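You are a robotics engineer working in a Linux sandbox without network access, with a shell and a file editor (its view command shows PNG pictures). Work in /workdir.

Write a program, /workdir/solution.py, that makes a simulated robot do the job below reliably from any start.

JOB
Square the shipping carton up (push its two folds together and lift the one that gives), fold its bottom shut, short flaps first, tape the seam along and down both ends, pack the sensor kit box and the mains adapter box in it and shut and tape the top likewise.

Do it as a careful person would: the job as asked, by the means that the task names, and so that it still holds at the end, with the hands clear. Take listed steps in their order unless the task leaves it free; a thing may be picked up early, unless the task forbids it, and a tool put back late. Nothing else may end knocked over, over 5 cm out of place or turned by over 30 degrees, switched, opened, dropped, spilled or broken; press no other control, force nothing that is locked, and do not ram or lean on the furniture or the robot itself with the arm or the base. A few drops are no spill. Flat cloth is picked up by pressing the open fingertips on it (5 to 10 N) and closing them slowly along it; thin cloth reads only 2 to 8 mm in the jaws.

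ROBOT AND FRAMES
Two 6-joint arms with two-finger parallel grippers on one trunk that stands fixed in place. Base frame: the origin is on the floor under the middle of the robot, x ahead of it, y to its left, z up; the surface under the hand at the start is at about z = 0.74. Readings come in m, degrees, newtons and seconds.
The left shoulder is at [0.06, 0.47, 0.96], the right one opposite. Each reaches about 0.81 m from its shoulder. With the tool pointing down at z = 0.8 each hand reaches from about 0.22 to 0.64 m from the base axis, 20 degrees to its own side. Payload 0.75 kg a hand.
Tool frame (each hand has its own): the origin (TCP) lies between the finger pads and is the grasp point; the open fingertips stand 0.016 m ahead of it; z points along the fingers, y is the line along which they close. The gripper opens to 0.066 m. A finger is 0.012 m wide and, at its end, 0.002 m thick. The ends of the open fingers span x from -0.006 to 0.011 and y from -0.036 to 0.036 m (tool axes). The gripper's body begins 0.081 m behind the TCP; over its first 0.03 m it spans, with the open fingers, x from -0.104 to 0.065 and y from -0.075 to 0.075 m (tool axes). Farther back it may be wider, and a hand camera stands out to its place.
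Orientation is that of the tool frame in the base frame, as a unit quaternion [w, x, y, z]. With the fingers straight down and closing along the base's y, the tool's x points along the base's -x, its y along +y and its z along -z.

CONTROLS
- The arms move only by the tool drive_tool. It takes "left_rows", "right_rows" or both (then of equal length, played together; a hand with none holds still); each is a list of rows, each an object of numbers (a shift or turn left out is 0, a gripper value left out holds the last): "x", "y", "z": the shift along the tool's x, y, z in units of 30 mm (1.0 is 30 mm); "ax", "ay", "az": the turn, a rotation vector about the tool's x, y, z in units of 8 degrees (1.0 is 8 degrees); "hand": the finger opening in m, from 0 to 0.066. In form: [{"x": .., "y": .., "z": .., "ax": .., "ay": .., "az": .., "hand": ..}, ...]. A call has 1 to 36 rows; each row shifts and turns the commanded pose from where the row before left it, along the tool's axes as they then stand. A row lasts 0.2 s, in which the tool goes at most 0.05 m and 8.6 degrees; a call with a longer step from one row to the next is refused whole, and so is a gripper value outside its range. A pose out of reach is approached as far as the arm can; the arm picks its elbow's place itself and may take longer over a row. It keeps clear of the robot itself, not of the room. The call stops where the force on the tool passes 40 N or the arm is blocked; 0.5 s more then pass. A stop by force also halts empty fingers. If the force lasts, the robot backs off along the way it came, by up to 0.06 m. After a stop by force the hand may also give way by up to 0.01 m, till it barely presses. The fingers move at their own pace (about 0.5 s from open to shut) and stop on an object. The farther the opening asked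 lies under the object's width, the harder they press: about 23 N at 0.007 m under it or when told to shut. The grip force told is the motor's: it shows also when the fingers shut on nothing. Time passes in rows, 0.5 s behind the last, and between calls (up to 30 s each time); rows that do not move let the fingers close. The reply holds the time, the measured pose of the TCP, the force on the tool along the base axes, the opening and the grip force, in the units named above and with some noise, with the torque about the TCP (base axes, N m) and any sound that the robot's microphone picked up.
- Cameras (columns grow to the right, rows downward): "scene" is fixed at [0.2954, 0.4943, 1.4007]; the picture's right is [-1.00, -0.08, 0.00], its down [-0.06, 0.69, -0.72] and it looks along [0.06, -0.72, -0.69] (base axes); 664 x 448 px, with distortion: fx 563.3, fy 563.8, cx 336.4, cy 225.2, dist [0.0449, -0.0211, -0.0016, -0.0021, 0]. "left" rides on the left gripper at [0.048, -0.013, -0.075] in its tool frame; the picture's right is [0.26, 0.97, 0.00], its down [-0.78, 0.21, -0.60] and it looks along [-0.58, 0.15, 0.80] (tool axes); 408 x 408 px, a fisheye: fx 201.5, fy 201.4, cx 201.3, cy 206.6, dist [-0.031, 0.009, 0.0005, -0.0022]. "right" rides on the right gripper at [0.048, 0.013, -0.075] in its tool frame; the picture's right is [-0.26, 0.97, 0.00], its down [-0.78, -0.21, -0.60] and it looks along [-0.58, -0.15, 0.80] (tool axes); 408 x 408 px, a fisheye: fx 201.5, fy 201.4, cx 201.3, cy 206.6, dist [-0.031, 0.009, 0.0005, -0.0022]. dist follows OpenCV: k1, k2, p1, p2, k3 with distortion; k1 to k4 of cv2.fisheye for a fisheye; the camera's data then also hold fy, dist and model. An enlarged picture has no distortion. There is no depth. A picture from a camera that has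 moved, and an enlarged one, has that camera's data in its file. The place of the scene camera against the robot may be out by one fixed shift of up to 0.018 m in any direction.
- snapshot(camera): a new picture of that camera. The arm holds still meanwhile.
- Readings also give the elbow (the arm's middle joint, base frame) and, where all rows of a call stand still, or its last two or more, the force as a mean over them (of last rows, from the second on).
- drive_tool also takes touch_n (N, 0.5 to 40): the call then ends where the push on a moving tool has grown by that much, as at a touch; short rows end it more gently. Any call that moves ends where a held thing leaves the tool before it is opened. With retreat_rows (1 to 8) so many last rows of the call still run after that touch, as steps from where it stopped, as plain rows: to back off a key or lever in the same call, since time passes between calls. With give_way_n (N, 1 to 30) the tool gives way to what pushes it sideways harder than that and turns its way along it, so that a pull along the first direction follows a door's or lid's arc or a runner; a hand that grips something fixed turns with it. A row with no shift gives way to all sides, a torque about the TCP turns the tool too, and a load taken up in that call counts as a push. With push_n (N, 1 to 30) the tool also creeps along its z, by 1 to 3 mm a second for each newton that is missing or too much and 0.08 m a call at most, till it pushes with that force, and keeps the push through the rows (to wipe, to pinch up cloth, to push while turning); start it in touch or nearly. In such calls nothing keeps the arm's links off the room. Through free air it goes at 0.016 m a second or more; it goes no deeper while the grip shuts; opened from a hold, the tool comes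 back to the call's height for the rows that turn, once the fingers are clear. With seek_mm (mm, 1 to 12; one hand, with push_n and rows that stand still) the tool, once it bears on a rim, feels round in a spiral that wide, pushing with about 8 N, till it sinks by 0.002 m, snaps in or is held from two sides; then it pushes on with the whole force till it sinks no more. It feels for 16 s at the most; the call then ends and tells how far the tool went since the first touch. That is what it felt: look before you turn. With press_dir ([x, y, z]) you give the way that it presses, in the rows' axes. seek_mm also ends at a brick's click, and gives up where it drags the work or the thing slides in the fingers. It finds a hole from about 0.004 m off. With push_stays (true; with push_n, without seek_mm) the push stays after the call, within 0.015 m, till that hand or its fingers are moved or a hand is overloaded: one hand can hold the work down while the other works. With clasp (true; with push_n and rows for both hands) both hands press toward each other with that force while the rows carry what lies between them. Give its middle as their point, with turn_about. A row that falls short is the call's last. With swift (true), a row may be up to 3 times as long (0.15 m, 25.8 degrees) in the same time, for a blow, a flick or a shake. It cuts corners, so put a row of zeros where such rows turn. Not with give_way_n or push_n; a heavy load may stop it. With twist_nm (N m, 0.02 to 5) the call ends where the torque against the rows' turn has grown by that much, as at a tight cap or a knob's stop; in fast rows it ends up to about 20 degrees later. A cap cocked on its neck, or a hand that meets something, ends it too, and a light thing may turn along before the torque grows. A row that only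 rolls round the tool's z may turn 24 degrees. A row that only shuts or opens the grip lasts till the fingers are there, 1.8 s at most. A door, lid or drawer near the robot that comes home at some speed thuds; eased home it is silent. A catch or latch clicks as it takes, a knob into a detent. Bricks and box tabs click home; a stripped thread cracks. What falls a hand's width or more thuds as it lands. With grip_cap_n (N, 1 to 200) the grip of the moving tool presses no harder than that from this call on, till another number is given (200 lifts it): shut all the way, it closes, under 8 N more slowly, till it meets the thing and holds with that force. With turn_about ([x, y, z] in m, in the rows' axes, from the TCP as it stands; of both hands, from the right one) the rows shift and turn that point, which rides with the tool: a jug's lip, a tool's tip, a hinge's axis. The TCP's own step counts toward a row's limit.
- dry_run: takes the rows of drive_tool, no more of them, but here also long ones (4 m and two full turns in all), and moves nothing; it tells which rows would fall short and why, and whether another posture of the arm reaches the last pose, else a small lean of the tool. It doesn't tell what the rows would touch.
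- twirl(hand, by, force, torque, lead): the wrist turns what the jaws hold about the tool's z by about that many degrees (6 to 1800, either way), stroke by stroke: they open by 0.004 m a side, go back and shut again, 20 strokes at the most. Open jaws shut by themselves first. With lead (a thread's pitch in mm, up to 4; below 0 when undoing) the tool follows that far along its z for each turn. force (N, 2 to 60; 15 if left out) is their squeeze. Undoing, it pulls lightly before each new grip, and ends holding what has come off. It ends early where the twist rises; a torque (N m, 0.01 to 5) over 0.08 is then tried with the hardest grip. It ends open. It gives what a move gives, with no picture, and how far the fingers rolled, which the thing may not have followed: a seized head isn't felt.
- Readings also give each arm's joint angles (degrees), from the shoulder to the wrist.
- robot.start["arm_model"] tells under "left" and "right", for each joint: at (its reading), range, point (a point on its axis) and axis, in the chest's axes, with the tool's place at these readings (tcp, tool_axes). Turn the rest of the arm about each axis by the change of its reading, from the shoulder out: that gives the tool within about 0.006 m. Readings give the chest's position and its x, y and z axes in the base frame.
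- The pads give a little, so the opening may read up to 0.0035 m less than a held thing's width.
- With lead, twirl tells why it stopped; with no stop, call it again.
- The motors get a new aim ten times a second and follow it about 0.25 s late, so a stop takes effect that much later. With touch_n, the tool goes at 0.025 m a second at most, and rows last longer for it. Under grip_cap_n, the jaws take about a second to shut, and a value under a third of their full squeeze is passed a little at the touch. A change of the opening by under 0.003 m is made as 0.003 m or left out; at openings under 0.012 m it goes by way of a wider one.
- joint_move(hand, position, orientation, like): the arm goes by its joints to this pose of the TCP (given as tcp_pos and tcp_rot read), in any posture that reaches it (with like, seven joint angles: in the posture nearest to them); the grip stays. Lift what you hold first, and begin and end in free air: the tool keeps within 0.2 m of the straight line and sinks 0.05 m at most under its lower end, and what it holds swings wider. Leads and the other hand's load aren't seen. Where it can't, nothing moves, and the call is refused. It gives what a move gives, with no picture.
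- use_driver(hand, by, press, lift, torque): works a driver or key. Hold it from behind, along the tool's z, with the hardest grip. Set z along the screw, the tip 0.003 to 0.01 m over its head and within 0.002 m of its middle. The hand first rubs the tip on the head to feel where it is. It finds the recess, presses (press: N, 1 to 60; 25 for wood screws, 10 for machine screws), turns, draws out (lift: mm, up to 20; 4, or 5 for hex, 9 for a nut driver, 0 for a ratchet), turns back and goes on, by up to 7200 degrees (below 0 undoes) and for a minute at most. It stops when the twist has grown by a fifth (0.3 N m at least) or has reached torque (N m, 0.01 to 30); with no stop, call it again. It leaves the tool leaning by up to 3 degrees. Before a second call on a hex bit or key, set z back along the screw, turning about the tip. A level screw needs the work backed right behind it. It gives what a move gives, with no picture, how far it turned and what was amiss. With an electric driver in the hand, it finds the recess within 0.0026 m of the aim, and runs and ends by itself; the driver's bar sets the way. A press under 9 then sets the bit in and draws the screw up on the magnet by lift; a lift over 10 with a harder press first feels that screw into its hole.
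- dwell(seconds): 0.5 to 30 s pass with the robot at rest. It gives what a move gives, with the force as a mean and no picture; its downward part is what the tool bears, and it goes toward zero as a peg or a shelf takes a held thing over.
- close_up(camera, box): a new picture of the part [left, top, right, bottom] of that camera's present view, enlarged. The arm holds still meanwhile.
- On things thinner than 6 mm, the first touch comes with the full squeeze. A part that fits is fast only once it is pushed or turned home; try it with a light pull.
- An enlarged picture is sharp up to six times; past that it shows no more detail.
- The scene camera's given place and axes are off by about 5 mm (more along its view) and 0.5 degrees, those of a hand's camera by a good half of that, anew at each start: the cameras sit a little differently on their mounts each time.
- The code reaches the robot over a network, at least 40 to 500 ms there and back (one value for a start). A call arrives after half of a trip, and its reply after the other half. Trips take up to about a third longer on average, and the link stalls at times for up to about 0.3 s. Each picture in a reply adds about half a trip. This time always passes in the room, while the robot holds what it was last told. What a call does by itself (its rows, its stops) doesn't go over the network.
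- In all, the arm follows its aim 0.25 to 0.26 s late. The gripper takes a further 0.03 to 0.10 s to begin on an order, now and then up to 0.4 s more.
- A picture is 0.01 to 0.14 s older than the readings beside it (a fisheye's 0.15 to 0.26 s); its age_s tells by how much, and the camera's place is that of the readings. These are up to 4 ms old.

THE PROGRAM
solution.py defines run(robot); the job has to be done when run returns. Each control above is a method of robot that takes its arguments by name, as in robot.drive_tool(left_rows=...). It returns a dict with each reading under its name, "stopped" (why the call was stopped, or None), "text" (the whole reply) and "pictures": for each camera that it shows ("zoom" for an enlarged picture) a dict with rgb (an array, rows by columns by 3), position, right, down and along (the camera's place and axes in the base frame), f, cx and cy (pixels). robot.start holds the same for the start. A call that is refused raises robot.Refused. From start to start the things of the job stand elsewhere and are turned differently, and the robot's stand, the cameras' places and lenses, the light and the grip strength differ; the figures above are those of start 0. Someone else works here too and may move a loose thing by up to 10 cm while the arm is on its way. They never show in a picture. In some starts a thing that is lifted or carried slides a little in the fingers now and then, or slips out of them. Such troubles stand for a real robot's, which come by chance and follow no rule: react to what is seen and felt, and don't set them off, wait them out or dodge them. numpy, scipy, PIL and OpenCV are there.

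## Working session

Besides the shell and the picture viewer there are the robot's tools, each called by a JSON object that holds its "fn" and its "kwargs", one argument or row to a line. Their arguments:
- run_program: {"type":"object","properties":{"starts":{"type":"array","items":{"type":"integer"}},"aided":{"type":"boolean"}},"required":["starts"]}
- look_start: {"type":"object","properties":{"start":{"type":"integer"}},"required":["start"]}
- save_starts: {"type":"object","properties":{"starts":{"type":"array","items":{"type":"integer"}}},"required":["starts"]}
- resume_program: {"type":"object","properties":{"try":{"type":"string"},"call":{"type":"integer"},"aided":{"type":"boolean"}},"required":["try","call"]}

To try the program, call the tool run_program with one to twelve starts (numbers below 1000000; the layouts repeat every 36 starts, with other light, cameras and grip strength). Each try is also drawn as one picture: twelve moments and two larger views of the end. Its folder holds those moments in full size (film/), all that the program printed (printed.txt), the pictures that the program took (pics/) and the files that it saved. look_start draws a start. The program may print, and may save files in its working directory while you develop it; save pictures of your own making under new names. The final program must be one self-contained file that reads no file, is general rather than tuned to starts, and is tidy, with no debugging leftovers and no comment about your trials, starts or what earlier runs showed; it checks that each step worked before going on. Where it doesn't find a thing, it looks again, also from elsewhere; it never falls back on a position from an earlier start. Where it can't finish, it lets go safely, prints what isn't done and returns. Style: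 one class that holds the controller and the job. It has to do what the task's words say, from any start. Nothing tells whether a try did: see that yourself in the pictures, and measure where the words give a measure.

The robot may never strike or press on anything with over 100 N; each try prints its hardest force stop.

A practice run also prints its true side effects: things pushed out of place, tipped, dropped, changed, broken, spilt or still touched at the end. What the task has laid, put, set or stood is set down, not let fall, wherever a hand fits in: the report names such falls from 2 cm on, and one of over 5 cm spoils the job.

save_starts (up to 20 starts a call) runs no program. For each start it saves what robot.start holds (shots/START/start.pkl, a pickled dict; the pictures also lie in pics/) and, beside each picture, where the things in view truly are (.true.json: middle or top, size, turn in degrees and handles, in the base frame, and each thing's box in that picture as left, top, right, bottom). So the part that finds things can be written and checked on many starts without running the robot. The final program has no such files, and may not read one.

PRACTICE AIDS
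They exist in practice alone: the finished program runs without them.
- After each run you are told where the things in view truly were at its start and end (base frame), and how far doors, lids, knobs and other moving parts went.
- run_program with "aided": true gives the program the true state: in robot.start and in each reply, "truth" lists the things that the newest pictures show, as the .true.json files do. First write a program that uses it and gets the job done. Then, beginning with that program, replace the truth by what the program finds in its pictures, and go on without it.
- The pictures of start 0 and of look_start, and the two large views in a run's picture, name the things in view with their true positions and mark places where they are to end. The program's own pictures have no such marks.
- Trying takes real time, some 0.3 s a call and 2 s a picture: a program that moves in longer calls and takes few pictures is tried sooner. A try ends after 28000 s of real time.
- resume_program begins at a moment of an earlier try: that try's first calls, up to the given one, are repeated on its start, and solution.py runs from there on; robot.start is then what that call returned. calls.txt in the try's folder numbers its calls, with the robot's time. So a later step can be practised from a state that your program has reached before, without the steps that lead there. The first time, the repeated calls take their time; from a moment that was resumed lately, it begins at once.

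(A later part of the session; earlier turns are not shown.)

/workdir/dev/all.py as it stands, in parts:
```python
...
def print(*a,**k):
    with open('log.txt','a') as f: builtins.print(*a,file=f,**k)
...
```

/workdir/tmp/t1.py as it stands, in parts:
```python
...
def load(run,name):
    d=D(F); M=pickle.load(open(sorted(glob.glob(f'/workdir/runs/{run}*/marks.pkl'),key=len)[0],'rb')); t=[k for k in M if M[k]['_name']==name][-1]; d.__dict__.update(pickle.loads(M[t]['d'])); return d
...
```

```bash
cd /workdir && sed -n 258,380p src/e_job.py
```

```text
        self.solids["carton"] = block((x, y, (top + TABLE) / 2), (2 * (LONG + SKIN), 2 * (WIDE + SKIN), top - TABLE), C)
        for name, angle in self.flaps.items():
            hinge, axes = flap_frame(name, angle)
            size = (2 * abs(axes[:, 0] @ (LONG, WIDE, 0)), FLAP, 2 * SKIN)
            self.solids[name] = block(centre + C @ (hinge + axes[:, 1] * FLAP / 2), size, C @ axes)

    def carton_state(self, **flaps):
        return self.stance, np.r_[self.place, self.shear, list({**self.flaps, **flaps}.values())]

    def carton_views(self, *hands):
        point, turned = vec(*self.carton[0][:2], max(self.carton[0][2], 0.83)), wrap(self.place[2] - 90)
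        return [self.watch(h, point, [(turned / (1 + (h == "left")) - SIDE[h] * yaw, pitch)
                                      for pitch in (50, 60, 42) for yaw in (55, 40, 70)], 0.27) for h in hands]

    def fit_carton(self, views, stance, guess, spread, shear=3):
        """The carton's state near a guess, and the share of its outline that shows there."""
        shape = (shut_shape if min(guess[-2:]) > 80 else carton_shape)(stance)
        values, quality = self.locate(views, shape, guess, np.r_[spread, spread, 400 * spread, shear, [8] * 4])
        return values, quality * any(in_sight(view, vec(*values[:2], MIDDLE_HEIGHT[stance])) for view in views)

    def confirm_carton(self, hand):
        values, quality = self.fit_carton(self.carton_views(hand), *self.carton_state(), 0.008)
        if 'DRAW' in globals(): print('   confirm', ((values[:3] - self.place) * (1000, 1000, 1)).round(), round(quality, 2))
        require(quality > 0.42 and np.linalg.norm(values[:2] - self.place[:2]) < 0.02, "the carton has been moved")

    def see_carton(self, spread=0.008, shear=3):
        """Fit the carton to new views: as it should now be or as it was last seen, there or nearby."""
        states = [self.carton_state(), *self.last_seen]
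        for elsewhere in (False, True):
            views = self.overview("left", (75,)) + self.overview("right", (75,)) if elsewhere else self.carton_views(*HANDS)
            fits = []
            for move in NEARBY:
                for stance, guess in states:
                    moved = guess + np.r_[move, np.zeros(5)]
                    fits.append((stance, *self.fit_carton(views, stance, moved, 0.018 if any(move) else spread, shear)))
                stance, values, quality = max(fits, key=lambda fit: fit[2])
                if quality > 0.53:
                    break
            if quality > 0.42:
                self.place_carton(stance, *values[:4], **dict(zip(FLAPS, values[4:])))
                self.last_seen, self.views = [self.carton_state()], views
                self.seen(values, [fit[2] for fit in fits], states[0][1])
                return
        raise Trouble("can't find the carton")

    def clasp_ways(self, begin, end, rolls, tool_roll, contact, pitches, gaps=(0.035, 0.035)):
        """Both hands' poses for clasping the short walls and rolling the carton over about its seam to a new place."""
        first, last = begin[2], end[2]
        start = vec(*begin[:2], MIDDLE_HEIGHT[self.stance])
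        finish = vec(*end[:2], MIDDLE_HEIGHT["inverted" if self.stance == "lying" else "upright"] + 0.003)
        a, b = (centre + turn(2, yaw) @ turn(0, roll) @ contact for centre, yaw, roll in zip((start, finish), (first, last), rolls))
        middle = vec(*(a + b)[:2] / 2, 0.915)
        stages = [(a + Z * 0.03, first, 0, gaps), (a, first, 0, gaps), (a, first, 0, (0, 0)), (a + Z * 0.04, first, 0, (0, 0))]
        stages += [(middle, (first + last) / 2, share, (0, 0)) for share in np.linspace(0, 1, 7)]
        stages += [(b + Z * 0.03, last, 1, (0, 0)), (b, last, 1, (0, 0)), (b, last, 1, (0.035, 0.035)), (b + Z * 0.05, last, 1, (0.05, 0.05))]
        ways = {h: [] for h in HANDS}
        for point, yaw, share, offs in stages:
            C = turn(2, yaw) @ turn(0, rolls[0] + (rolls[1] - rolls[0]) * share)
            pitch = pitches[0] + (pitches[1] - pitches[0]) * (1 - np.cos(np.pi * share)) / 2
            for h, off in zip(HANDS, offs):
                tool = C @ aim(90 + 90 * SIDE[h], pitch, tool_roll)
                ways[h].append(tips_at(point + C[:, 0] * SIDE[h] * (LONG + SKIN + off), tool))
        return ways

    def clasp(self, choices, width, force):
        """Go through both hands' ways, pressing the fingertips on the short walls from the third pose on."""
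        ways = self.approach(*choices, grip=width)
        across = [unit(left[0] - right[0]) * force for left, right in zip(ways["left"], ways["right"])]
        for part, pace, pressing in ((slice(1, 2), 0.016, 0), (slice(2, 3), 0.008, 1), (slice(3, 4), 0.012, 1),
                                     (slice(4, -3), 0.013, 1), (slice(-3, -2), 0.008, 1), (slice(-2, None), 0.014, 0)):
            self.go(pace, push={h: -SIDE[h] * pressing * np.array(across[part]) for h in HANDS},
                    **{h: ways[h][part] for h in HANDS})
            self.note(f"clasp {part.start}")

    def on_carton(self, hand, ways, width, merits=None):
        options = [(hand, way, merit) for way, merit in zip(ways, merits or [1] * len(ways))]
        return self.choose(options, ["carton", *FLAPS], width)

    def best_clasp(self, options):
        return max(([self.on_carton(h, [ways[h]], 0.05) for h in HANDS] for ways in options), key=lambda pair: min(least(pair), 8))

    def from_above(self, hand, ways, width, merits):
        return self.on_carton(hand, [[(way[0][0] + Z * 0.05, way[0][1])] + way for way in ways], width, merits)

    def descend(self, *choices, grip):
        """Bring hands down along ways that were chosen from above, and give the rest of these ways by hand."""
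        ways = {h: way[1:] for h, way in self.approach(*choices, grip=grip, exactly=False).items()}
        self.go(0.015, **{h: way[0] for h, way in ways.items()})
        self.settle(*ways)
        return ways

    def stand_up(self):
        """Clasp the lying carton square and stand it on its top flaps."""
        if self.stance == "lying":
            lean = WIDE * np.sin(np.radians(self.shear))
            self.place[:2] += heading(self.place[2])[:2] * lean
            options = [self.clasp_ways(self.place, self.middle(), (-90, 0), 0, -Y * up, (pitch, 0), (0.02, 0.025 + 2 * lean))
                       for pitch, up in product((0, 8, -8), (0.014, 0.028))]
            self.clasp(self.best_clasp(options), 0.05, 8)
            self.place_carton("inverted", *self.middle())
            self.see_carton(spread=0.012, shear=8)
        require(self.stance == "inverted", "the carton doesn't stand")

    def turning_choices(self, begin, end):
        return self.best_clasp([self.clasp_ways(begin, end, (0, roll), tool_roll, -0.018 * Z, (8, -8))
                                for roll, tool_roll in product((180, -180), (180, 0))])

    def shows_tape(self, view, spots):
        """Which spots (along, across, up) of the carton show more of the tape's colour than the card on both sides."""
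        points = np.array([[self.spot(along, across, up) for across in (on, -0.05, 0.05)] for along, on, up in spots])
        return tints(view, points)[..., 2] @ (1, -0.5, -0.5) * in_sight(view, points[:, 0]) > 0.12

    def is_bottom_up(self):
        """Upside down and shut or upright and open, the carton has the same outline; its tape tells which it is."""
        before = self.carton_state()
        self.place_carton("inverted", *self.place, **dict.fromkeys(FLAPS, 90.0))
        if np.any([self.shows_tape(view, SEAM) for view in self.views], 0).mean() < 0.6:
            self.place_carton("upright", *self.place, **dict(zip(FLAPS, before[1][4:] * (before[0] == "upright"))))
        self.last_seen = [self.carton_state()]
        return self.stance == "inverted"

    def turn_over(self):
        if self.is_bottom_up():
```

```bash
cd /workdir && cat src/a_geom.py && cat tmp/t1.py && cat tmp/t29.py && cat tmp/t27.py && cat go.sh && cat tmp/ed.py
```

```text
from contextlib import suppress
from functools import partial
from itertools import cycle, product

import numpy as np
import cv2
from scipy.linalg import block_diag
from scipy.spatial.transform import Rotation

X, Y, Z = np.eye(3)
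HANDS = ("left", "right")
SIDE = {"left": 1, "right": -1}
ATTEMPTS = 5

# The arm: link lengths (m), joint ranges (degrees) and the fingertips' lead over the TCP.
ELBOW = np.array([0.0596, 0.0, 0.3])
FOREARM, HAND, TIP = 0.3, 0.1998, 0.016
JOINTS = [0, 1, 3, 4, 5, 6]
LOW = np.array([-175.0, -104, 2, -175, -105, -175]) + 2
HIGH = np.array([175.0, 70, 178, 175, 126, 175]) - 2
STIFFNESS = np.array([45.0, 230, 200, 60, 45, 10.5])
LAG = np.array([0.2, 0.55, 0.42, 0.1, 0.2, 0.3])
SAG = np.array([0.0, 0.35, 0.3, 0.3, 0.0, -0.3])
TABLE, DECK = 0.74, 0.833

# The carton's frame: x along the seam to the robot's left, y across it to the near side, origin amid the walls.
LONG, WIDE, LOW_HINGE, HIGH_HINGE, FLAP, SKIN = 0.107, 0.0765, 0.0465, 0.0505, 0.075, 0.002
FLAPS = {"left": X, "right": -X, "near": Y, "far": -Y}
MIDDLE_HEIGHT = {"lying": TABLE + WIDE + SKIN, "inverted": TABLE + HIGH_HINGE + FLAP, "upright": TABLE + HIGH_HINGE + SKIN}
KIT, ADAPTER, GUN, PACK = "sensor kit box", "mains adapter box", "tape gun", "flat carton"
BOXES = {ADAPTER: np.array([0.082, 0.05, 0.04]), KIT: np.array([0.11, 0.054, 0.04])}
BOX_BALLS = np.array([(along, 0, 0, 0.032) for along in (-0.03, 0, 0.03)])

# The tape gun's frame: origin amid its handle, x towards the roller, z along the roller's axle.
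TAIL, GRASP, ROLL, ROLLER = np.array([(-0.042, 0, 0), (0.038, 0, -0.003), (0.1255, 0.027, 0), (0.23, -0.033, 0)])
NOSE = np.array([0.244, 0, -0.028])
GUN_BALLS = np.array([(-0.045, 0, 0, 0.022), (-0.005, 0, 0, 0.022), (*ROLL, 0.062),
                      (0.19, -0.02, 0, 0.033), (0.226, -0.028, 0, 0.028)])


class Trouble(Exception):
    """A step that could not be done."""


class Astray(Trouble):
    """A move that the arm could not follow."""


def require(condition, trouble):
    if not condition:
        raise Trouble(trouble)


def vec(*values):
    return np.array(values, float)


def unit(v):
    return np.asarray(v, float) / np.linalg.norm(v)


def wrap(degrees, period=360):
    return (degrees + period / 2) % period - period / 2


def turn(axis, degrees):
    """Rotation matrices about base axis 0, 1 or 2, for one angle or an array of them."""
    a = np.radians(degrees)
    R = np.zeros(np.shape(a) + (3, 3))
    i, j = (axis + 1) % 3, (axis + 2) % 3
    R[..., axis, axis] = 1
    R[..., i, i] = R[..., j, j] = np.cos(a)
    R[..., j, i] = np.sin(a)
    R[..., i, j] = -np.sin(a)
    return R


def rotvec(R):
    return Rotation.from_matrix(R).as_rotvec()


def rotation(v):
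    return Rotation.from_rotvec(v).as_matrix()


def heading(degrees):
    return turn(2, degrees)[:, 0]


def bearing(v):
    return float(np.degrees(np.arctan2(v[1], v[0])))


def aim(yaw, pitch, roll=0):
    """Tool axes: pointing along `yaw`, `pitch` below the level; at roll 0 the camera bracket is on top."""
    return turn(2, yaw) @ turn(1, 90 + pitch) @ turn(2, roll)


def tips_at(point, R):
    """The tool pose that puts the fingertips at a point."""
    return np.asarray(point, float) - TIP * R[:, 2], R


def blend(a, b, t):
    return a[0] + (b[0] - a[0]) * t, rotation(rotvec(b[1] @ a[1].T) * t) @ a[1]


def block(centre, size, R=np.eye(3)):
    """A cuboid to keep clear of."""
    return np.asarray(centre, float), np.asarray(size, float) / 2, R


def gap_to(solid, points):
    centre, half, R = solid
    d = np.abs((points - centre) @ R) - half
    return np.linalg.norm(np.maximum(d, 0), axis=-1) + np.minimum(d.max(axis=-1), 0)


def steps(a, b, shift, degrees, whole=True):
    """How many steps of at most this shift and turn lead from one pose to another."""
    angle = np.degrees(np.arccos(np.clip((np.sum(a[1] * b[1]) - 1) / 2, -1, 1)))
    count = max(np.linalg.norm(b[0] - a[0]) / shift, angle / degrees)
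    return max(1, int(np.ceil(count))) if whole else count


def between(poses):
    """The poses with others filled in between them."""
    filled = [poses[0]]
    for a, b in zip(poses, poses[1:]):
        parts = steps(a, b, 0.04, 12)
        filled += [blend(a, b, (k + 1) / parts) for k in range(parts)]
    return filled


def least(choices):
    """The lowest score among some hands' chosen ways."""
    return min(choice[3] for choice in choices)


def flap_frame(name, angle):
    """In the carton's frame: the middle of an upper flap's hinge, and its axes along, away from and off the hinge."""
    out, a = FLAPS[name], np.radians(angle)
    hinge = out * (LONG, WIDE, 0) + Z * (LOW_HINGE if out[0] else HIGH_HINGE)
    return hinge, np.column_stack([np.cross(Z, out), Z * np.cos(a) - out * np.sin(a), out * np.cos(a) + Z * np.sin(a)])


GUN_TOOL = aim(0, 51, 180)
# How the gun can lie: its axes at yaw 0, and its handle's height over the table.
LIES = {"face up": (np.eye(3), 0.029), "face down": (turn(0, 180), 0.029),
        "on its roll": (turn(1, -21) @ turn(0, -90), 0.033), "on its roller": (turn(1, -7) @ turn(0, 90), 0.018)}
# Opening the flat carton: the angle of its short walls, and the push along them (N).
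OPENING = [(11, 6), (11, 9), (11, 12), (25, 11), (40, 9), (55, 7), (72, 6), (92, 6), (108, 6), (124, 5), (108, 5), (92, 4)]
SHORT_FOLD = (0, 25, 50, 75, 100, 122)
# How a box goes in: its middle along the seam and over the table, and how far the hand leans to the left.
SET_DOWN = {ADAPTER: [(-0.03, 0.22, 18), (-0.035, 0.08, 18), (-0.052, 0.039, 18)],
            KIT: [(-0.015, 0.22, 14), (0, 0.13, 5), (0.015, 0.08, 0), (0.015, 0.047, 0), (0, 0.044, 0), (0, 0.028, 0)]}
SEAM = [(along, across, HIGH_HINGE + SKIN) for along in np.linspace(-0.09, 0.09, 5) for across in (-0.008, 0.008)]
# The roller's way: its axle along the seam and up, the gun's lean ahead, and the push along the seam and up (N).
TAPE_START = [(-0.16, 0.012, -40, 0, 0), (-0.135, 0.012, -40, 0, 0)]
TAPE_UP = [(-0.1213, 0.012, -40, 5, 0), (-0.1213, 0.027, -40, 5, 1.5), (-0.1213, 0.043, -34, 5, 1.5)]
TAPE_ON = [(-0.1213, 0.055, -26, 2.5, 1.5), (-0.1213, 0.069, -20, 0.5, 1.5), (-0.105, 0.07, -15, 1, 0),
           (-0.095, 0.0648, -10, 1, -5), (-0.06, 0.0648, 0, 1, -6), (-0.02, 0.0648, 15, 1, -6)]
TAPE_OFF = [(0.01, 0.0648, 19, 1, -6), (0.04, 0.0648, 23, 1, -5.5), (0.07, 0.0648, 28, 1, -5), (0.095, 0.0648, 38, 0.5, -4.5)]
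TAPE_EDGE = [(0.112, 0.063, 46, 0.5, -3)] + [(along, 0.054, 53, 0, -1) for along in (0.122, 0.13, 0.138, 0.146)]
TAPE_DOWN = [(0.1213, 0.05, 57, -5.5, -1), (0.1213, 0.04, 62, -6.5, 0), (0.1213, 0.028, 62, -6.5, 0)]
TAPE_CUT = [(0.1213, 0.022, 62, -6.5, 0), (0.1213, 0.023, 52, -4, 0), (0.1213, 0.024, 44, -4, 0), (0.1213, 0.024, 37, -3, 0)]
TAPE_CLEAR = [(0.155, 0.029, 38, 0, 0), (0.15, 0.09, 25, 0, 0), (-0.08, 0.11, 0, 0, 0)]
# Where else to look for the carton: changes of its x, y and yaw, the least first.
NEARBY = sorted(product((0, 0.045, -0.045, 0.09, -0.09), (0, 0.045, -0.045, 0.09, -0.09), (0, 22, -22, 45, -45)),
                key=lambda move: np.hypot(*move[:2]) + 0.002 * abs(move[2]))
import pickle,glob
exec(open('/workdir/dev/all.py').read())
class F: start=pickle.load(open('/workdir/shots/0/start.pkl','rb'))
def load(run,name):
    d=D(F); M=pickle.load(open(sorted(glob.glob(f'/workdir/runs/{run}*/marks.pkl'),key=len)[0],'rb')); t=[k for k in M if M[k]['_name']==name][-1]; d.__dict__.update(pickle.loads(M[t]['d'])); return d
print=builtins.print
def why(d,options,ignore,width,bends=(1,-1),top=4):
    out=[]
    for k,(h,way,m) in enumerate(options):
        for bend in bends:
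            p=d.follow(h,between(way),bend)
            if p is not None:
                g={n:round(1000*d.clearance(h,p,['mate',*[i for i in ignore if i in('table','load')]]+[x for x in d.solids if x!=n],width).min()) for n in ['-']+list(d.solids) if n not in ignore}
                out.append((min(g.values()),h,k,bend,round(d.spare(h,p),1),{n:v for n,v in g.items() if v<6 and (n=='-' or v<g['-'])}))
    print('  reachable',len(out),'of',len(options))
    for o in sorted(out,key=lambda o:-o[0])[:top]: print('   ',o)
def spy(d):
    old=d.choose
    def choose(options,ignore=(),width=None,bends=(1,-1)):
        r=old(options,ignore,width,bends)
        if r[0] is None: why(d,options,ignore,width,bends)
        return r
    d.choose=choose
def solids(d):
    for k,s in d.solids.items(): print('   ',k,(s[0]-s[1])[:2].round(3),(s[0]+s[1])[:2].round(3))
exec(open('/workdir/tmp/t1.py').read())
import warnings; warnings.simplefilter('ignore')
rows=[];neg=[]
for run in sorted(glob.glob('/workdir/runs/121_start*')+glob.glob('/workdir/runs/118_start*')):
    V=pickle.load(open(run+'/views.pkl','rb')); d=D(F); seen=set()
    for i,v in enumerate(V):
        if 'carton' not in v or v['carton'][0]=='lying': continue
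        st,g,t=v['carton']
        if V[i-1]['hand']!='left' or v['n']-V[i-1]['n']>4: continue
        views=[dict(w,colour=w['colour'].astype('f4')+12) for w in V[i-1:i+1]]
        if np.isnan(t).any(): continue
        taped=min(t[6:])>85
        if taped:
            vals,q=d.fit_carton(views,st,t,0.008)
        else: vals=t
        d.place_carton(st,*vals[:3])
        def stat(view,spots):
            P=np.array([[d.spot(a,c,u) for c in (on,-0.05,0.05)] for a,on,u in spots]); T=np.einsum('ijk,j->ik',tints(view,P),(1,-.5,-.5))*in_sight(view,P[:,0])[:,None]
            return T[:,2],T[:,1]+T[:,2]
        E=np.array([stat(w,[(SIDE[w['hand']]*(LONG+SKIN),0,u) for u in (0.038,0.026)]) for w in views])
        if taped:
            S=np.max([stat(w,SEAM) for w in views],0)
            if (st,round(t[0],3),round(t[2])) not in seen and t[2]>110: rows.append(f"{run[-2:]} {st[:3]} n{v['n']} GB {E[:,0].ravel().round(2)} RB {E[:,1].ravel().round(2)} seam {S.min(1).round(2)}")
            seen.add((st,round(t[0],3),round(t[2])))
        elif st=='inverted' or True:
            if t[2]>110: neg.append(np.r_[E[:,0].ravel(),E[:,1].ravel()])
print('\n'.join(rows)); neg=np.array(neg); print(len(neg),'untaped max',neg.max(0).round(2),'sd',neg.std(0).round(3))
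exec(open('/workdir/tmp/t1.py').read())
import re,warnings,io,contextlib; warnings.simplefilter('ignore')
for run in sorted(glob.glob('/workdir/runs/121_start*')+glob.glob('/workdir/runs/118_start*'))[int(sys.argv[1])::2]:
  L=open(run+'/log.txt').read(); out=[]
  for mk in ('shut1','shut2'):
    if 'MARK '+mk not in L: continue
    d=load(run.split('/')[-1],mk)
    part=L.split('MARK '+mk)[1].split('MARK carried')[0]
    st=[(float(m[3]),[float(x) for x in m[:3]]) for m in re.findall(r'station \[ *(\S+) +(\S+) +(\S+) *\] (\S+)',part)]
    if not st: continue
    old=max(st,key=lambda s:s[0])[1]
    b=io.StringIO()
    with contextlib.redirect_stdout(b): new=d.taping_place()
    sc=[l.split()[-1] for l in b.getvalue().strip().split('\n')]
    d.place_carton(d.stance,*new)
    out.append(f'{mk} {old} > {np.round(new,3).tolist()} {sc} room {d.taping_room():.1f}')
  print(run[-2:],*out)
#!/bin/bash
# go.sh SRC FIRST UPTO [verbose] [pre python] [post python]
cat > /workdir/solution.py <<F
exec(open('/workdir/dev/all.py').read())
def run(robot):
    d=D(robot); d.dev_init(${1:+'$1'}); d.verbose=tuple('$4'.split())
    $5
    d.do('$2','$3')
    $6
F
mkdir -p /workdir/hist; cat /workdir/src/*.py > /workdir/hist/$(date +%d%H%M%S).py
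def sub(path, pairs):
    s=open(path).read()
    for a,b in pairs:
        assert s.count(a)==1,(path,a,s.count(a))
        s=s.replace(a,b)
    open(path,'w').write(s)
def swap(path,start,end,new):
    s=open(path).read(); a=s.index(start); b=s.index(end,a) if end else len(s)
    open(path,'w').write(s[:a]+new+s[b:])
A,B,C,S,J,T=['src/'+n+'.py' for n in ('a_geom','b_see','c_arm','d_sight','e_job','f_tape')]
```

```bash
cd /workdir && cat src/c_arm.py
```

```text
class Arms:
    def __init__(self, robot):
        self.robot = robot
        self.state = robot.start
        self.shoulder = {h: vec(0.06, 0.47 * SIDE[h], 0.96) for h in HANDS}
        self.offset = {h: np.zeros(6) for h in HANDS}
        self.command = {h: self.reading(h)[1] for h in HANDS}
        self.in_step = {h: False for h in HANDS}
        self.target = {h: self.joints(h) for h in HANDS}
        self.bias = {h: np.zeros(6) for h in HANDS}
        self.trend = {h: np.zeros(6) for h in HANDS}
        self.push = {h: np.zeros(3) for h in HANDS}
        self.working_point = {h: TIP * Z for h in HANDS}
        self.solids = {"deck": block((-0.13, 0, DECK - 0.2), (0.6, 1.6, 0.4))}
        self.held = {}
        self.bumps = {h: [] for h in HANDS}
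        self.heard = ""
        self.random = np.random.default_rng(0)

    # ---- readings

    def call(self, name, **arguments):
        reply = getattr(self.robot, name)(**arguments)
        if "left_tcp_pos" in reply:
            self.state = reply
        self.heard += reply["text"].partition("heard:")[2].partition("\n")[0]
        for h in HANDS if reply.get("stopped") else ():
            self.push[h] = np.zeros(3)
            self.start_over(h, np.zeros(6))
        return reply

    def start_over(self, hand, lead):
        """Go on from where the arm is, its command taken to lie `lead` degrees from its joints' readings."""
        self.target[hand], self.command[hand] = self.joints(hand), self.forward(hand, self.reading(hand)[0] + lead)
        self.bias[hand], self.in_step[hand] = np.zeros(6), False

    def reading(self, hand):
        """The joint angles and the tool's pose as the motors tell them."""
        w, x, y, z = self.state[hand + "_tcp_rot"]
        pose = vec(*self.state[hand + "_tcp_pos"]), Rotation.from_quat([x, y, z, w]).as_matrix()
        return vec(*self.state[hand + "_joint angles"])[JOINTS], pose

    def corrected(self, hand, q, pose):
        """The tool's true pose at a reading, by the joint offsets that the calibration has found."""
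        (p0, R0), (p1, R1) = self.forward(hand, q), self.forward(hand, q + self.offset[hand])
        return pose[0] + p1 - p0, R1 @ R0.T @ pose[1]

    def pose(self, hand):
        return self.corrected(hand, *self.reading(hand))

    def tips(self, hand):
        p, R = self.pose(hand)
        return p + TIP * R[:, 2]

    def joints(self, hand):
        return self.reading(hand)[0] + self.offset[hand]

    def opening(self, hand):
        return self.state[hand + "_grip_width"]

    def has_lost(self, hand):
        return hand in self.held and self.opening(hand) < self.held[hand]["width"] - 0.006

    def goal(self, hand):
        return self.forward(hand, self.target[hand])

    # ---- kinematics

    def links(self, hand, q):
        """Elbow, wrist, TCP, tool axes and joint axes for one set of joint angles or an array of them."""
        q = np.asarray(q, float)
        s = -SIDE[hand]
        R1 = turn(2, s * q[..., 0])
        R2 = R1 @ turn(1, q[..., 1])
        R3 = R2 @ turn(1, q[..., 2])
        R4 = R3 @ turn(2, s * q[..., 3])
        R = R4 @ turn(1, q[..., 4]) @ turn(2, s * q[..., 5])
        elbow = self.shoulder[hand] + R2 @ ELBOW
        wrist = elbow + FOREARM * R3[..., 2]
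        axes = [s * R1[..., 2], R1[..., 1], R1[..., 1], s * R3[..., 2], R4[..., 1], s * R[..., 2]]
        return elbow, wrist, wrist + HAND * R[..., 2], R, axes

    def forward(self, hand, q):
        return self.links(hand, q)[2:4]

    def levers(self, hand, q, point):
        """For each joint, its axis and how far it shifts a point of the tool per radian."""
        elbow, wrist, tcp, R, axes = self.links(hand, q)
        pivots = np.array([self.shoulder[hand]] * 2 + [elbow] + [wrist] * 3)
        return np.array(axes), np.cross(axes, tcp + R @ point - pivots)

    def yielding(self, hand, q, force):
        """How far the soft joints give (degrees) when the hand's working point presses with a force."""
        return np.degrees(self.levers(hand, q, self.working_point[hand])[1] @ force / STIFFNESS)

    def spare(self, hand, q):
        """How many degrees joint angles keep from the joints' limits and from a straight wrist or elbow."""
        q = q - self.offset[hand]
        return min((q - LOW).min(), (HIGH - q).min(), np.abs(q[..., 4]).min() - 8, (q[..., 2].min() - 21) / 2.5)

    def inverse(self, hand, pose, bend):
        """Joint angles for a pose with the wrist bent to the side `bend` (+1 or -1); None if out of reach."""
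        p, R = pose
        s = -SIDE[hand]
        w = p - HAND * R[:, 2] - self.shoulder[hand]
        upper, lean = np.linalg.norm(ELBOW), np.arctan2(ELBOW[0], ELBOW[2])
        c = (w @ w - upper ** 2 - FOREARM ** 2) / (2 * upper * FOREARM)
        if abs(c) > 0.99:
            return None
        e = np.arccos(c)
        q2 = np.arctan2(np.hypot(w[0], w[1]), w[2]) - np.arctan2(FOREARM * np.sin(e), upper + FOREARM * c) - lean
        M = (turn(2, bearing(w)) @ turn(1, np.degrees(q2 + e + lean))).T @ R
        q = np.degrees([s * np.arctan2(w[1], w[0]), q2, e + lean,
                        s * np.arctan2(bend * M[1, 2], bend * M[0, 2]),
                        bend * np.arccos(np.clip(M[2, 2], -1, 1)),
                        s * np.arctan2(bend * M[2, 1], -bend * M[2, 0])])
        return q if self.spare(hand, q) >= 0 else None

    def follow(self, hand, poses, bend):
        """Joint angles along a row of close poses; None if the wrist would jump or a pose is out of reach."""
        path = []
        for pose in poses:
            q = self.inverse(hand, pose, bend)
            if q is None or (path and np.abs(q - path[-1]).max() > 60):
                return None
            path.append(q)

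    # ---- keeping clear

    def spheres(self, hand, q, width=None, loaded=True):
        """Balls that cover the hand, its load and the arm: centres (..., n, 3) and radii."""
        y = (self.opening(hand) if width is None else width) / 2
        fingers = [(0, s * (y + out), z, r) for s in (-1, 1)
                   for out, z, r in ((0.001, 0.009, 0.007), (0.004, -0.008, 0.011), (0.008, -0.03, 0.017),
                                     (0.012, -0.058, 0.024))]
        body = [(0, -0.056, -0.092, 0.021), (0, 0.056, -0.092, 0.021), (0, 0, -0.1, 0.035),
                (0.047, -0.013 * SIDE[hand], -0.088, 0.02), (-0.08, 0, -0.1, 0.028), (-0.05, 0, -0.125, 0.028),
                (0, 0, -0.15, 0.035)]
        local = np.vstack([fingers, body, *([self.held[hand]["balls"]] if loaded and hand in self.held else [])])
        elbow, wrist, tcp, R, _ = self.links(hand, q)
        tool = tcp[..., None, :] + np.einsum("...ij,nj->...ni", R, local[:, :3])
        arm = [wrist + (elbow - wrist) * t for t in np.linspace(0, 1, 6)]
        arm += [elbow + (self.shoulder[hand] - elbow) * t for t in (0.25, 0.5, 0.75, 1)]
        return np.concatenate([tool, np.stack(arm, -2)], -2), np.r_[local[:, 3], [0.038] * 6, [0.05] * 4]

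    def clearance(self, hand, q, ignore=(), width=None):
        """The least distance of the arm at each set of joint angles from the known things and from the robot."""
        points, radii = self.spheres(hand, q, width, "load" not in ignore)
        low = slice(8 * ("table" in ignore), -2)
        gaps = [(points[..., low, 2] - TABLE - radii[low]).min(-1)]
        gaps += [(gap_to(solid, points) - radii).min(-1) for name, solid in self.solids.items() if name not in ignore]
        pairs = [(points[..., 8:-10, :], radii[8:-10], points[..., -8:, :], radii[-8:] - 0.02)]
        if "mate" not in ignore:
            mate = HANDS[hand == "left"]
            pairs.append((points, radii, *self.spheres(mate, self.target[mate])))
        for a, ra, b, rb in pairs:
            apart = np.linalg.norm(a[..., :, None, :] - b[..., None, :, :], axis=-1) - ra[:, None] - rb
            gaps.append(apart.min((-1, -2)))
        return np.min(gaps, axis=0)

    def choose(self, options, ignore=(), width=None, bends=(1, -1)):
        """Of (hand, poses, merit) options, the one that its arm goes through most freely: hand, poses, bend, score."""
        best = None, None, None, 0
        for hand, way, merit in sorted(options, key=lambda option: -option[2]):
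            for bend in bends if 12 * merit > best[3] else ():
                path = self.follow(hand, between(way), bend)
                if path is not None:
                    gap = self.clearance(hand, path, ["mate", *ignore], width).min()
                    detour = np.abs(path[0] - self.target[hand]).max() / (600 if hand in self.held else 4000)
                    bumps = sum(np.abs(path - q).max(1).min() < 12 for q in self.bumps[hand])
                    score = min(self.spare(hand, path) + 2, 1000 * gap, 12) * merit * (1 - detour) * 0.3 ** bumps
                    if score > best[3]:
                        best = hand, way, bend, score
        return best

    def route(self, hand, end):
        """Corners in joint space from where the arm is to `end`, clear of everything known."""
        start = self.target[hand]
        weight = vec(1.0, 1.0, 0.8, 0.4, 0.5, 0.25)
        ends = self.clearance(hand, np.array([start, end]))

        def free(a, b):
            q = np.linspace(a, b, int(np.abs((b - a) * weight).max() / 1.5) + 2)
            need = 0.04
            for at, gap in zip((start, end), ends):
                need = np.minimum(need, gap - 0.002 + 0.001 * np.linalg.norm((q - at) * weight, axis=1))
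            turn_with_straight_wrist = np.mean(np.abs(q[:, 4]) < 14) * abs(b[3] - a[3])
            return turn_with_straight_wrist < 20 and np.all(self.clearance(hand, q) >= need)

        line = [blend(self.forward(hand, start), self.forward(hand, end), t) for t in np.linspace(0, 1, 17)]
        arcs = (self.follow(hand, [(p + Z * lift * np.sin(np.pi * k / 16), R) for k, (p, R) in enumerate(line)], np.sign(end[4]))
                for lift in (0, 0.03, 0.06, 0.1, 0.14) if hand in self.held and start[4] * end[4] > 0)
        for corners in (*arcs, [start, end]):
            if corners is not None and all(map(free, corners, corners[1:])):
                return corners
        trees = [[(start, None)], [(end, None)]]
        for attempt in range(1500):
            mine, theirs = trees[attempt % 2], trees[1 - attempt % 2]
            base = mine[self.random.integers(len(mine))][0]
            q = base + self.random.normal(0, 12, 6) / weight + vec(0, -6, -3, 0, 0, 0)
            q = np.clip(q, np.maximum(LOW, vec(-40, -70, 20, -175, -105, -175)), HIGH)
            near = min(mine, key=lambda node: np.linalg.norm((node[0] - q) * weight))
            if not free(near[0], q):
                continue
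            mine.append((q, near))
            near = min(theirs, key=lambda node: np.linalg.norm((node[0] - q) * weight))
            if free(q, near[0]):
                halves = []
                for node in (mine[-1], near)[::1 - 2 * (attempt % 2)]:
                    halves.append([])
                    while node:
                        halves[-1].append(node[0])
                        node = node[1]
                corners = halves[0][::-1] + halves[1]
                for _ in range(40):
                    i = self.random.integers(1, len(corners) - 1) if len(corners) > 2 else 0
                    for share in (1, 0.5, 0.2) if i else ():
                        q = corners[i] + share * ((corners[i - 1] + corners[i + 1]) / 2 - corners[i])
                        if free(corners[i - 1], q) and free(q, corners[i + 1]):
                            corners[i:i + 1] = [] if share == 1 else [q]
                            break
                return corners
        raise Trouble(f"no clear way for the {hand} arm")

    # ---- moving

    def play(self, paths, grip=None, push=None, **options):
        """Run joint paths of equal length. `push` gives the force that a hand is to press with at each point."""
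        count = len(next(iter(paths.values())))
        poses = {}
        for h, path in paths.items():
            aims = []
            for q, force in zip(path, np.broadcast_to((push or {}).get(h, self.push[h]), (count, 3))):
                self.trend[h] = np.clip(self.trend[h] + (q - self.target[h]) / 0.15, -1, 1)
                self.target[h], self.push[h] = q, force
                aims.append(q - self.offset[h] + self.bias[h] + LAG * self.trend[h] - SAG + self.yielding(h, q, force))
            poses[h] = [self.command[h]] + list(zip(*self.forward(h, np.clip(aims, LOW - 1.5, HIGH + 1.5))))
        rows = {h: [] for h in paths}
        for i in range(count):
            parts = max(steps(poses[h][i], poses[h][i + 1], 0.048, 8.4) for h in paths)
            for h in paths:
                for k in range(parts):
                    (p0, R0), (p, R) = (blend(poses[h][i], poses[h][i + 1], t / parts) for t in (k, k + 1))
                    step = np.r_[R0.T @ (p - p0) / 0.03, np.degrees(rotvec(R0.T @ R)) / 8]
                    rows[h].append(dict(zip(("x", "y", "z", "ax", "ay", "az"), step.tolist())))
        for h in paths:
            self.command[h] = poses[h][-1]
            if grip and h in grip:
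                rows[h][0]["hand"] = float(grip[h])
        for first in range(0, len(rows[h]), 36):
            reply = self.call("drive_tool", **{h + "_rows": rows[h][first:first + 36] for h in rows}, **options)
            if reply["stopped"]:
                for h in paths:
                    self.bumps[h].append(self.target[h])
                raise Trouble(reply["stopped"].partition(" (the")[0])
            for h in paths:
                if self.has_lost(h):
                    raise Trouble(f"the {self.held[h]['name']} has slipped out")
            if "out of reach" in reply["text"]:
                near = all(steps(self.pose(h), self.goal(h), 0.02, 10) == 1 for h in paths)
                for h in paths:
                    self.start_over(h, self.yielding(h, self.joints(h), self.push[h]) - SAG)
                if not near:
                    raise Astray("the arm can't follow its way")
                return

    def go(self, pace=0.025, grip=None, push=None, **ways):
        """Move each named hand in straight lines through a pose or a list of poses, `pace` m a row.

        `push` gives the force that a hand is to press with at its pose, or one for each of its poses."""
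        ways = {h: [self.goal(h)] + ([way] if isinstance(way, tuple) else list(way)) for h, way in ways.items()}
        pushes = {h: [self.push[h], *np.broadcast_to((push or {}).get(h, self.push[h]), (len(way) - 1, 3))]
                  for h, way in ways.items()}
        poses, forces = {h: [] for h in ways}, {h: [] for h in ways}
        for i in range(max(map(len, ways.values())) - 1):
            legs = {h: np.minimum((i, i + 1), len(way) - 1) for h, way in ways.items()}
            parts = max(steps(ways[h][a], ways[h][b], pace, min(7, 400 * pace)) for h, (a, b) in legs.items())
            for h, (a, b) in legs.items():
                poses[h] += [blend(ways[h][a], ways[h][b], (k + 1) / parts) for k in range(parts)]
                forces[h] += list(np.linspace(pushes[h][a], pushes[h][b], parts + 1)[1:])
        paths = {h: self.follow(h, poses[h], np.sign(self.target[h][4])) for h in ways}
        require(all(path is not None for path in paths.values()), "a move lies out of reach")
        self.play(paths, grip, forces)

    def shift(self, pace=0.025, grip=None, **moves):
        """Move hands by vectors, ending any push."""
        self.go(pace, grip, {h: np.zeros(3) for h in moves},
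                **{h: (self.goal(h)[0] + move, self.goal(h)[1]) for h, move in moves.items()})

    def approach(self, *choices, grip=None, exactly=True):
        """Take hands through free air to the first poses of their chosen ways, and give the ways by hand."""
        for hand, way, bend, _ in choices:
            if hand is None:
                raise Trouble("no hand can reach")
            self.swing(hand, self.inverse(hand, way[0], bend), grip)
        if exactly:
            self.settle(*(choice[0] for choice in choices))
        return {choice[0]: choice[1] for choice in choices}

    def swing(self, hand, end, grip=None):
        """Take an arm through free air to a posture; where it strays, plan anew from there."""
        for _ in range(4):
            corners, path = self.route(hand, end), []
            for a, b in zip(corners, corners[1:]):
                fine = list(zip(*self.forward(hand, np.linspace(a, b, 21))))
                parts = max(20 * max(steps(p, q, 0.04, 7.5, whole=False) for p, q in zip(fine, fine[1:])),
                            np.abs(b - a).max() / 8)
                path += list(np.linspace(a, b, int(parts * (1.3 if hand in self.held else 1)) + 2)[1:])
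            self.bias[hand] = np.zeros(6)
            with suppress(Astray):
                self.play({hand: path}, None if grip is None else {hand: grip}, {hand: np.zeros(3)})
            if np.abs(self.joints(hand) - end).max() < 25 and np.abs(self.target[hand] - end).max() < 0.1:
                break
            self.start_over(hand, -SAG)
        else:
            raise Astray("the arm can't follow its way")
        if not self.in_step[hand] or np.linalg.norm(self.pose(hand)[0] - self.goal(hand)[0]) > 0.015:
            p, R = self.command[hand]
            x, y, z, w = Rotation.from_matrix(R).as_quat().tolist()
            with suppress(self.robot.Refused):
                self.call("joint_move", hand=hand, position=p.tolist(), orientation=[w, x, y, z],
                          like=list(self.state[hand + "_joint angles"]))
                self.in_step[hand] = True

    def settle(self, *hands, within=0.002):
        """Take out what the soft joints lag behind their aim, in free air."""
        for _ in range(4):
            off = [h for h in hands if np.linalg.norm(self.pose(h)[0] - self.goal(h)[0]) > within]
            if not off:
                break
            for h in off:
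                short = self.target[h] - self.joints(h)
                self.bias[h] = np.clip(self.bias[h] + 0.7 * short, -2, 2)
                self.trend[h] = np.clip(self.trend[h] + short / 0.2, -1, 1)
            self.play({h: [self.target[h]] * 2 for h in off})

    def grip(self, **widths):
        self.call("drive_tool", **{h + "_rows": [{"hand": float(w)}] for h, w in widths.items()})

    def release(self, hand, width=0.066):
        self.grip(**{hand: width})
        self.let_go(hand)

    def let_go(self, hand):
        self.held.pop(hand, None)
        self.working_point[hand] = TIP * Z

    def back_off(self):
        """Draw both hands back and up from whatever they touch, as far as they can go."""
        close = [h for h in HANDS if self.tips(h)[2] < TABLE + 0.22 or self.clearance(h, self.target[h]) < 0.025]
        for (back, up), h in product(((0.03, 0), (0.01, 0.025), (0, 0.03)), sorted(close, key=lambda h: -self.tips(h)[2])):
            with suppress(Trouble):
                self.shift(0.012, **{h: up * Z - back * self.goal(h)[1][:, 2]})
```

```bash
cd /workdir && ./go.sh "" "" "" && grep -n "def tints" -A14 src/b_see.py && ls runs | grep -E "^(11[0-9]|12[0-9])_" | tr '\n' ' ' && cat tmp/t23.py && python - <<'E'
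import pickle,glob
for r in ('121_start38','121_start44','118_start24'):
    for f in glob.glob(f'/workdir/runs/{r}*/marks.pkl'):
        M=pickle.load(open(f,'rb')); print(r,[(k,M[k]['_name']) for k in M])
E
```

```text
217:def tints(view, points):
218-    return np.log(sample(view, pixels(view, points))) @ np.array([[1 / 3, 1, 0], [1 / 3, -1, 1], [1 / 3, 0, -1]])
219-
220-
221-def chart(view, name, height):
222-    """A view laid onto a level plane: how much each cell has a thing's colour, and which cells show."""
223-    points = GRID + Z * height
224-    tint, seen = tints(view, points), in_sight(view, points)
225-    wood = tint[seen & (abs(tint[..., 1] - 0.15) < 0.15) & (abs(tint[..., 2] - 0.28) < 0.2)]
226-    if len(wood) < 200:
227-        return np.zeros(seen.shape), np.zeros_like(seen)
228-    wood = wood[wood[:, 0] > np.percentile(wood[:, 0], 40)]
229-    middle, spread = COLOURS[name]
230-    tint = np.minimum(tint - np.median(wood, 0), (0.3, np.inf, np.inf))
231-    return np.exp(-0.5 * np.sum(((tint - middle) / spread) ** 2, -1)) * seen, seen
110_start0 111_start0 111_start1 111_start10 111_start11 111_start15 111_start16 111_start2 111_start3 111_start4 111_start5 111_start7 111_start8 112_start10 113_start10 113_start12 113_start13 113_start14 113_start16 113_start17 113_start19 113_start20 113_start21 113_start3 113_start6 113_start9 114_start17 115_start14 116_start20 117_start20 118_start17 118_start18 118_start22 118_start23 118_start24 118_start25 118_start26 118_start27 118_start28 118_start29 118_start30 118_start31 119_start14 120_start14 121_start36 121_start37 121_start38 121_start39 121_start40 121_start41 121_start42 121_start43 121_start44 121_start45 121_start46 121_start47 122_start108 122_start120 122_start121 122_start122 122_start123 122_start124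 122_start127 122_start128 122_start129 122_start140 122_start141 122_start142 exec(open('/workdir/tmp/t1.py').read())
import re,warnings; warnings.simplefilter('ignore')
for run in sorted(glob.glob('/workdir/runs/121_start*')+glob.glob('/workdir/runs/118_start*')):
  L=open(run+'/log.txt').read()
  for mk in ('shut2',):
    if 'MARK '+mk not in L: continue
    d=load(run.split('/')[-1],mk)
    part=L.split('MARK '+mk)[1].split('MARK carried')[0]
    st=[(float(m[3]),[float(x) for x in m[:3]]) for m in re.findall(r'station \[ *(\S+) +(\S+) +(\S+) *\] (\S+)',part)]
    if not st: continue
    end=max(st,key=lambda s:s[0])[1]
    ch=d.carry_choices(d.place,vec(*end),0); out=[]
    for h,way,bend,sc in ch:
        M=d.carton[1].T@way[2][1]
        best=min(product((0,25,-25,50,-50),(90,-90)),key=lambda a:np.linalg.norm(turn(0,a[0])@aim(90+90*SIDE[h],51,a[1])-M))
        out.append(f'{best} {d.inverse(h,way[6],bend)[3:].round()}')
    res=[]
    for m in re.findall(r'true (\S+) (\S+) (\S+) \S+ \S+ \S+ (\S+) (\S+) \|',part):
        e=vec(float(m[0])-end[0]*1000,float(m[1])-end[1]*1000,0)@turn(2,end[2]); res.append(f't{e[0]:.0f} w{e[1]:.0f} n{m[3]} f{m[4]}')
    print(run[-2:],*out,d.offset['left'][1:5].round(1),res)
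121_start38 [(35.9, 'survey'), (77.9, 'parkA'), (135.0, 'parkK'), (162.2, 'lined'), (219.7, 'popped'), (267.9, 'stood'), (295.4, 'short'), (357.1, 'shut1'), (383.2, 'carried'), (454.8, 'mid'), (472.8, 'laid'), (526.0, 'taped1'), (601.4, 'flipped'), (716.1, 'A'), (761.1, 'K'), (827.4, 'near'), (870.0, 'shut2'), (968.0, 'carried'), (1096.4, 'carried'), (1184.7, 'mid'), (1295.2, 'carried')]
121_start44 [(33.4, 'survey'), (73.1, 'parkA'), (99.9, 'parkA'), (132.4, 'parkK'), (158.9, 'lined'), (217.6, 'popped'), (263.8, 'stood'), (314.5, 'short'), (380.0, 'shut1'), (409.4, 'carried'), (482.4, 'mid'), (503.7, 'laid'), (556.7, 'taped1'), (630.0, 'flipped'), (749.6, 'A'), (793.2, 'K'), (859.6, 'near'), (899.2, 'shut2'), (988.4, 'carried'), (1123.2, 'carried'), (1193.4, 'mid')]
118_start24 [(36.7, 'survey'), (80.7, 'parkA'), (132.5, 'parkK'), (248.4, 'lined'), (304.4, 'popped'), (348.4, 'stood'), (376.9, 'short'), (451.4, 'shut1'), (480.5, 'carried'), (566.4, 'mid'), (583.2, 'laid'), (638.5, 'taped1'), (721.5, 'flipped')]
```

```bash
cd /workdir && python tmp/t29.py 2>&1 | tail -50
```

```text
17 inv n306 GB [0.51 0.47 0.28 0.27] RB [0.7  0.66 0.44 0.42] seam [0.55 0.74]
17 upr n571 GB [0.46 0.42 0.28 0.29] RB [0.63 0.59 0.41 0.42] seam [0.56 0.76]
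18 inv n319 GB [0.52 0.5  0.27 0.27] RB [0.71 0.69 0.42 0.41] seam [0.52 0.71]
22 inv n321 GB [0.5  0.5  0.32 0.31] RB [0.67 0.68 0.48 0.46] seam [0.5  0.68]
22 upr n586 GB [0.44 0.43 0.29 0.26] RB [0.62 0.59 0.42 0.38] seam [0.5  0.68]
23 inv n347 GB [0.57 0.5  0.26 0.26] RB [0.78 0.69 0.38 0.39] seam [0.57 0.77]
23 upr n637 GB [0.51 0.46 0.27 0.3 ] RB [0.69 0.64 0.41 0.45] seam [0.57 0.76]
24 inv n337 GB [0.59 0.51 0.21 0.23] RB [0.79 0.71 0.32 0.34] seam [0.47 0.66]
25 inv n339 GB [0.46 0.5  0.28 0.29] RB [0.66 0.69 0.42 0.43] seam [0.54 0.73]
25 upr n603 GB [0.49 0.49 0.3  0.25] RB [0.69 0.66 0.44 0.35] seam [0.44 0.62]
26 inv n343 GB [0.46 0.45 0.29 0.25] RB [0.63 0.62 0.43 0.38] seam [0.5  0.68]
26 upr n634 GB [0.42 0.31 0.29 0.28] RB [0.58 0.44 0.42 0.43] seam [0.55 0.75]
27 inv n293 GB [0.56 0.55 0.3  0.27] RB [0.75 0.74 0.43 0.4 ] seam [0.47 0.66]
27 upr n560 GB [0.55 0.54 0.15 0.32] RB [0.73 0.72 0.23 0.46] seam [0.51 0.7 ]
28 inv n290 GB [0.6  0.59 0.24 0.28] RB [0.8  0.79 0.39 0.43] seam [0.5  0.68]
28 upr n622 GB [0.59 0.55 0.37 0.37] RB [0.8  0.74 0.57 0.57] seam [0.54 0.74]
29 inv n297 GB [0.68 0.56 0.26 0.26] RB [0.89 0.75 0.39 0.38] seam [0.53 0.73]
29 upr n651 GB [0.52 0.48 0.21 0.24] RB [0.71 0.67 0.32 0.35] seam [0.56 0.75]
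30 inv n334 GB [0.49 0.5  0.24 0.22] RB [0.69 0.69 0.37 0.36] seam [0.51 0.7 ]
31 inv n289 GB [0.49 0.45 0.24 0.26] RB [0.67 0.64 0.37 0.4 ] seam [0.51 0.69]
37 inv n287 GB [0.56 0.51 0.3  0.29] RB [0.76 0.71 0.43 0.42] seam [0.49 0.68]
37 upr n578 GB [0.48 0.44 0.25 0.31] RB [0.65 0.61 0.36 0.46] seam [0.54 0.74]
38 inv n290 GB [0.48 0.48 0.22 0.21] RB [0.67 0.64 0.35 0.34] seam [0.48 0.67]
39 inv n290 GB [0.55 0.5  0.21 0.23] RB [0.75 0.69 0.34 0.36] seam [0.52 0.71]
39 upr n604 GB [0.44 0.45 0.26 0.22] RB [0.62 0.61 0.38 0.33] seam [0.55 0.74]
40 inv n287 GB [0.59 0.58 0.26 0.27] RB [0.79 0.77 0.39 0.4 ] seam [0.51 0.69]
40 upr n589 GB [0.55 0.55 0.28 0.22] RB [0.75 0.73 0.4  0.32] seam [0.5  0.69]
41 inv n347 GB [-0.   -0.    0.45  0.44] RB [-0.   -0.    0.67  0.64] seam [-0. -0.]
41 inv n364 GB [-0.02 -0.01  0.37  0.32] RB [-0.03 -0.01  0.51  0.47] seam [-0.   -0.01]
41 inv n459 GB [0.58 0.54 0.31 0.24] RB [0.79 0.73 0.44 0.38] seam [0.45 0.62]
41 upr n799 GB [0.01 0.14 0.14 0.3 ] RB [-0.01  0.21  0.22  0.44] seam [0.47 0.64]
41 upr n895 GB [0.49 0.49 0.3  0.26] RB [0.67 0.67 0.45 0.38] seam [0.5  0.67]
42 inv n311 GB [0.56 0.55 0.35 0.33] RB [0.75 0.74 0.51 0.49] seam [0.43 0.61]
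42 upr n613 GB [0.53 0.53 0.27 0.27] RB [0.71 0.71 0.42 0.41] seam [0.48 0.66]
43 inv n332 GB [0.49 0.49 0.28 0.3 ] RB [0.68 0.68 0.44 0.44] seam [0.56 0.75]
43 upr n634 GB [0.59 0.48 0.31 0.21] RB [0.79 0.66 0.46 0.32] seam [0.45 0.63]
44 inv n324 GB [0.5  0.5  0.32 0.31] RB [0.69 0.68 0.48 0.47] seam [0.18 0.26]
45 inv n339 GB [0.6  0.52 0.28 0.27] RB [0.82 0.71 0.42 0.4 ] seam [0.48 0.63]
45 upr n636 GB [0.55 0.49 0.28 0.22] RB [0.75 0.67 0.42 0.35] seam [0.5  0.69]
46 inv n297 GB [0.56 0.54 0.29 0.27] RB [0.76 0.74 0.43 0.4 ] seam [0.48 0.66]
46 upr n588 GB [0.38 0.54 0.13 0.14] RB [0.54 0.73 0.22 0.25] seam [0.5  0.66]
46 upr n697 GB [0.57 0.53 0.14 0.3 ] RB [0.77 0.71 0.22 0.44] seam [0.5  0.69]
46 upr n791 GB [0.35 0.56 0.11 0.29] RB [0.48 0.76 0.2  0.45] seam [0.33 0.42]
46 upr n888 GB [0.52 0.55 0.11 0.09] RB [0.73 0.74 0.2  0.18] seam [0.54 0.74]
47 inv n287 GB [0.55 0.52 0.26 0.26] RB [0.76 0.71 0.39 0.39] seam [0.49 0.69]
47 upr n569 GB [0.52 0.5  0.21 0.34] RB [0.7  0.68 0.31 0.51] seam [0.44 0.63]
61 untaped max [0.02 0.02 0.05 0.18 0.02 0.03 0.06 0.27] sd [0.016 0.012 0.023 0.036 0.023 0.017 0.034 0.054]
```

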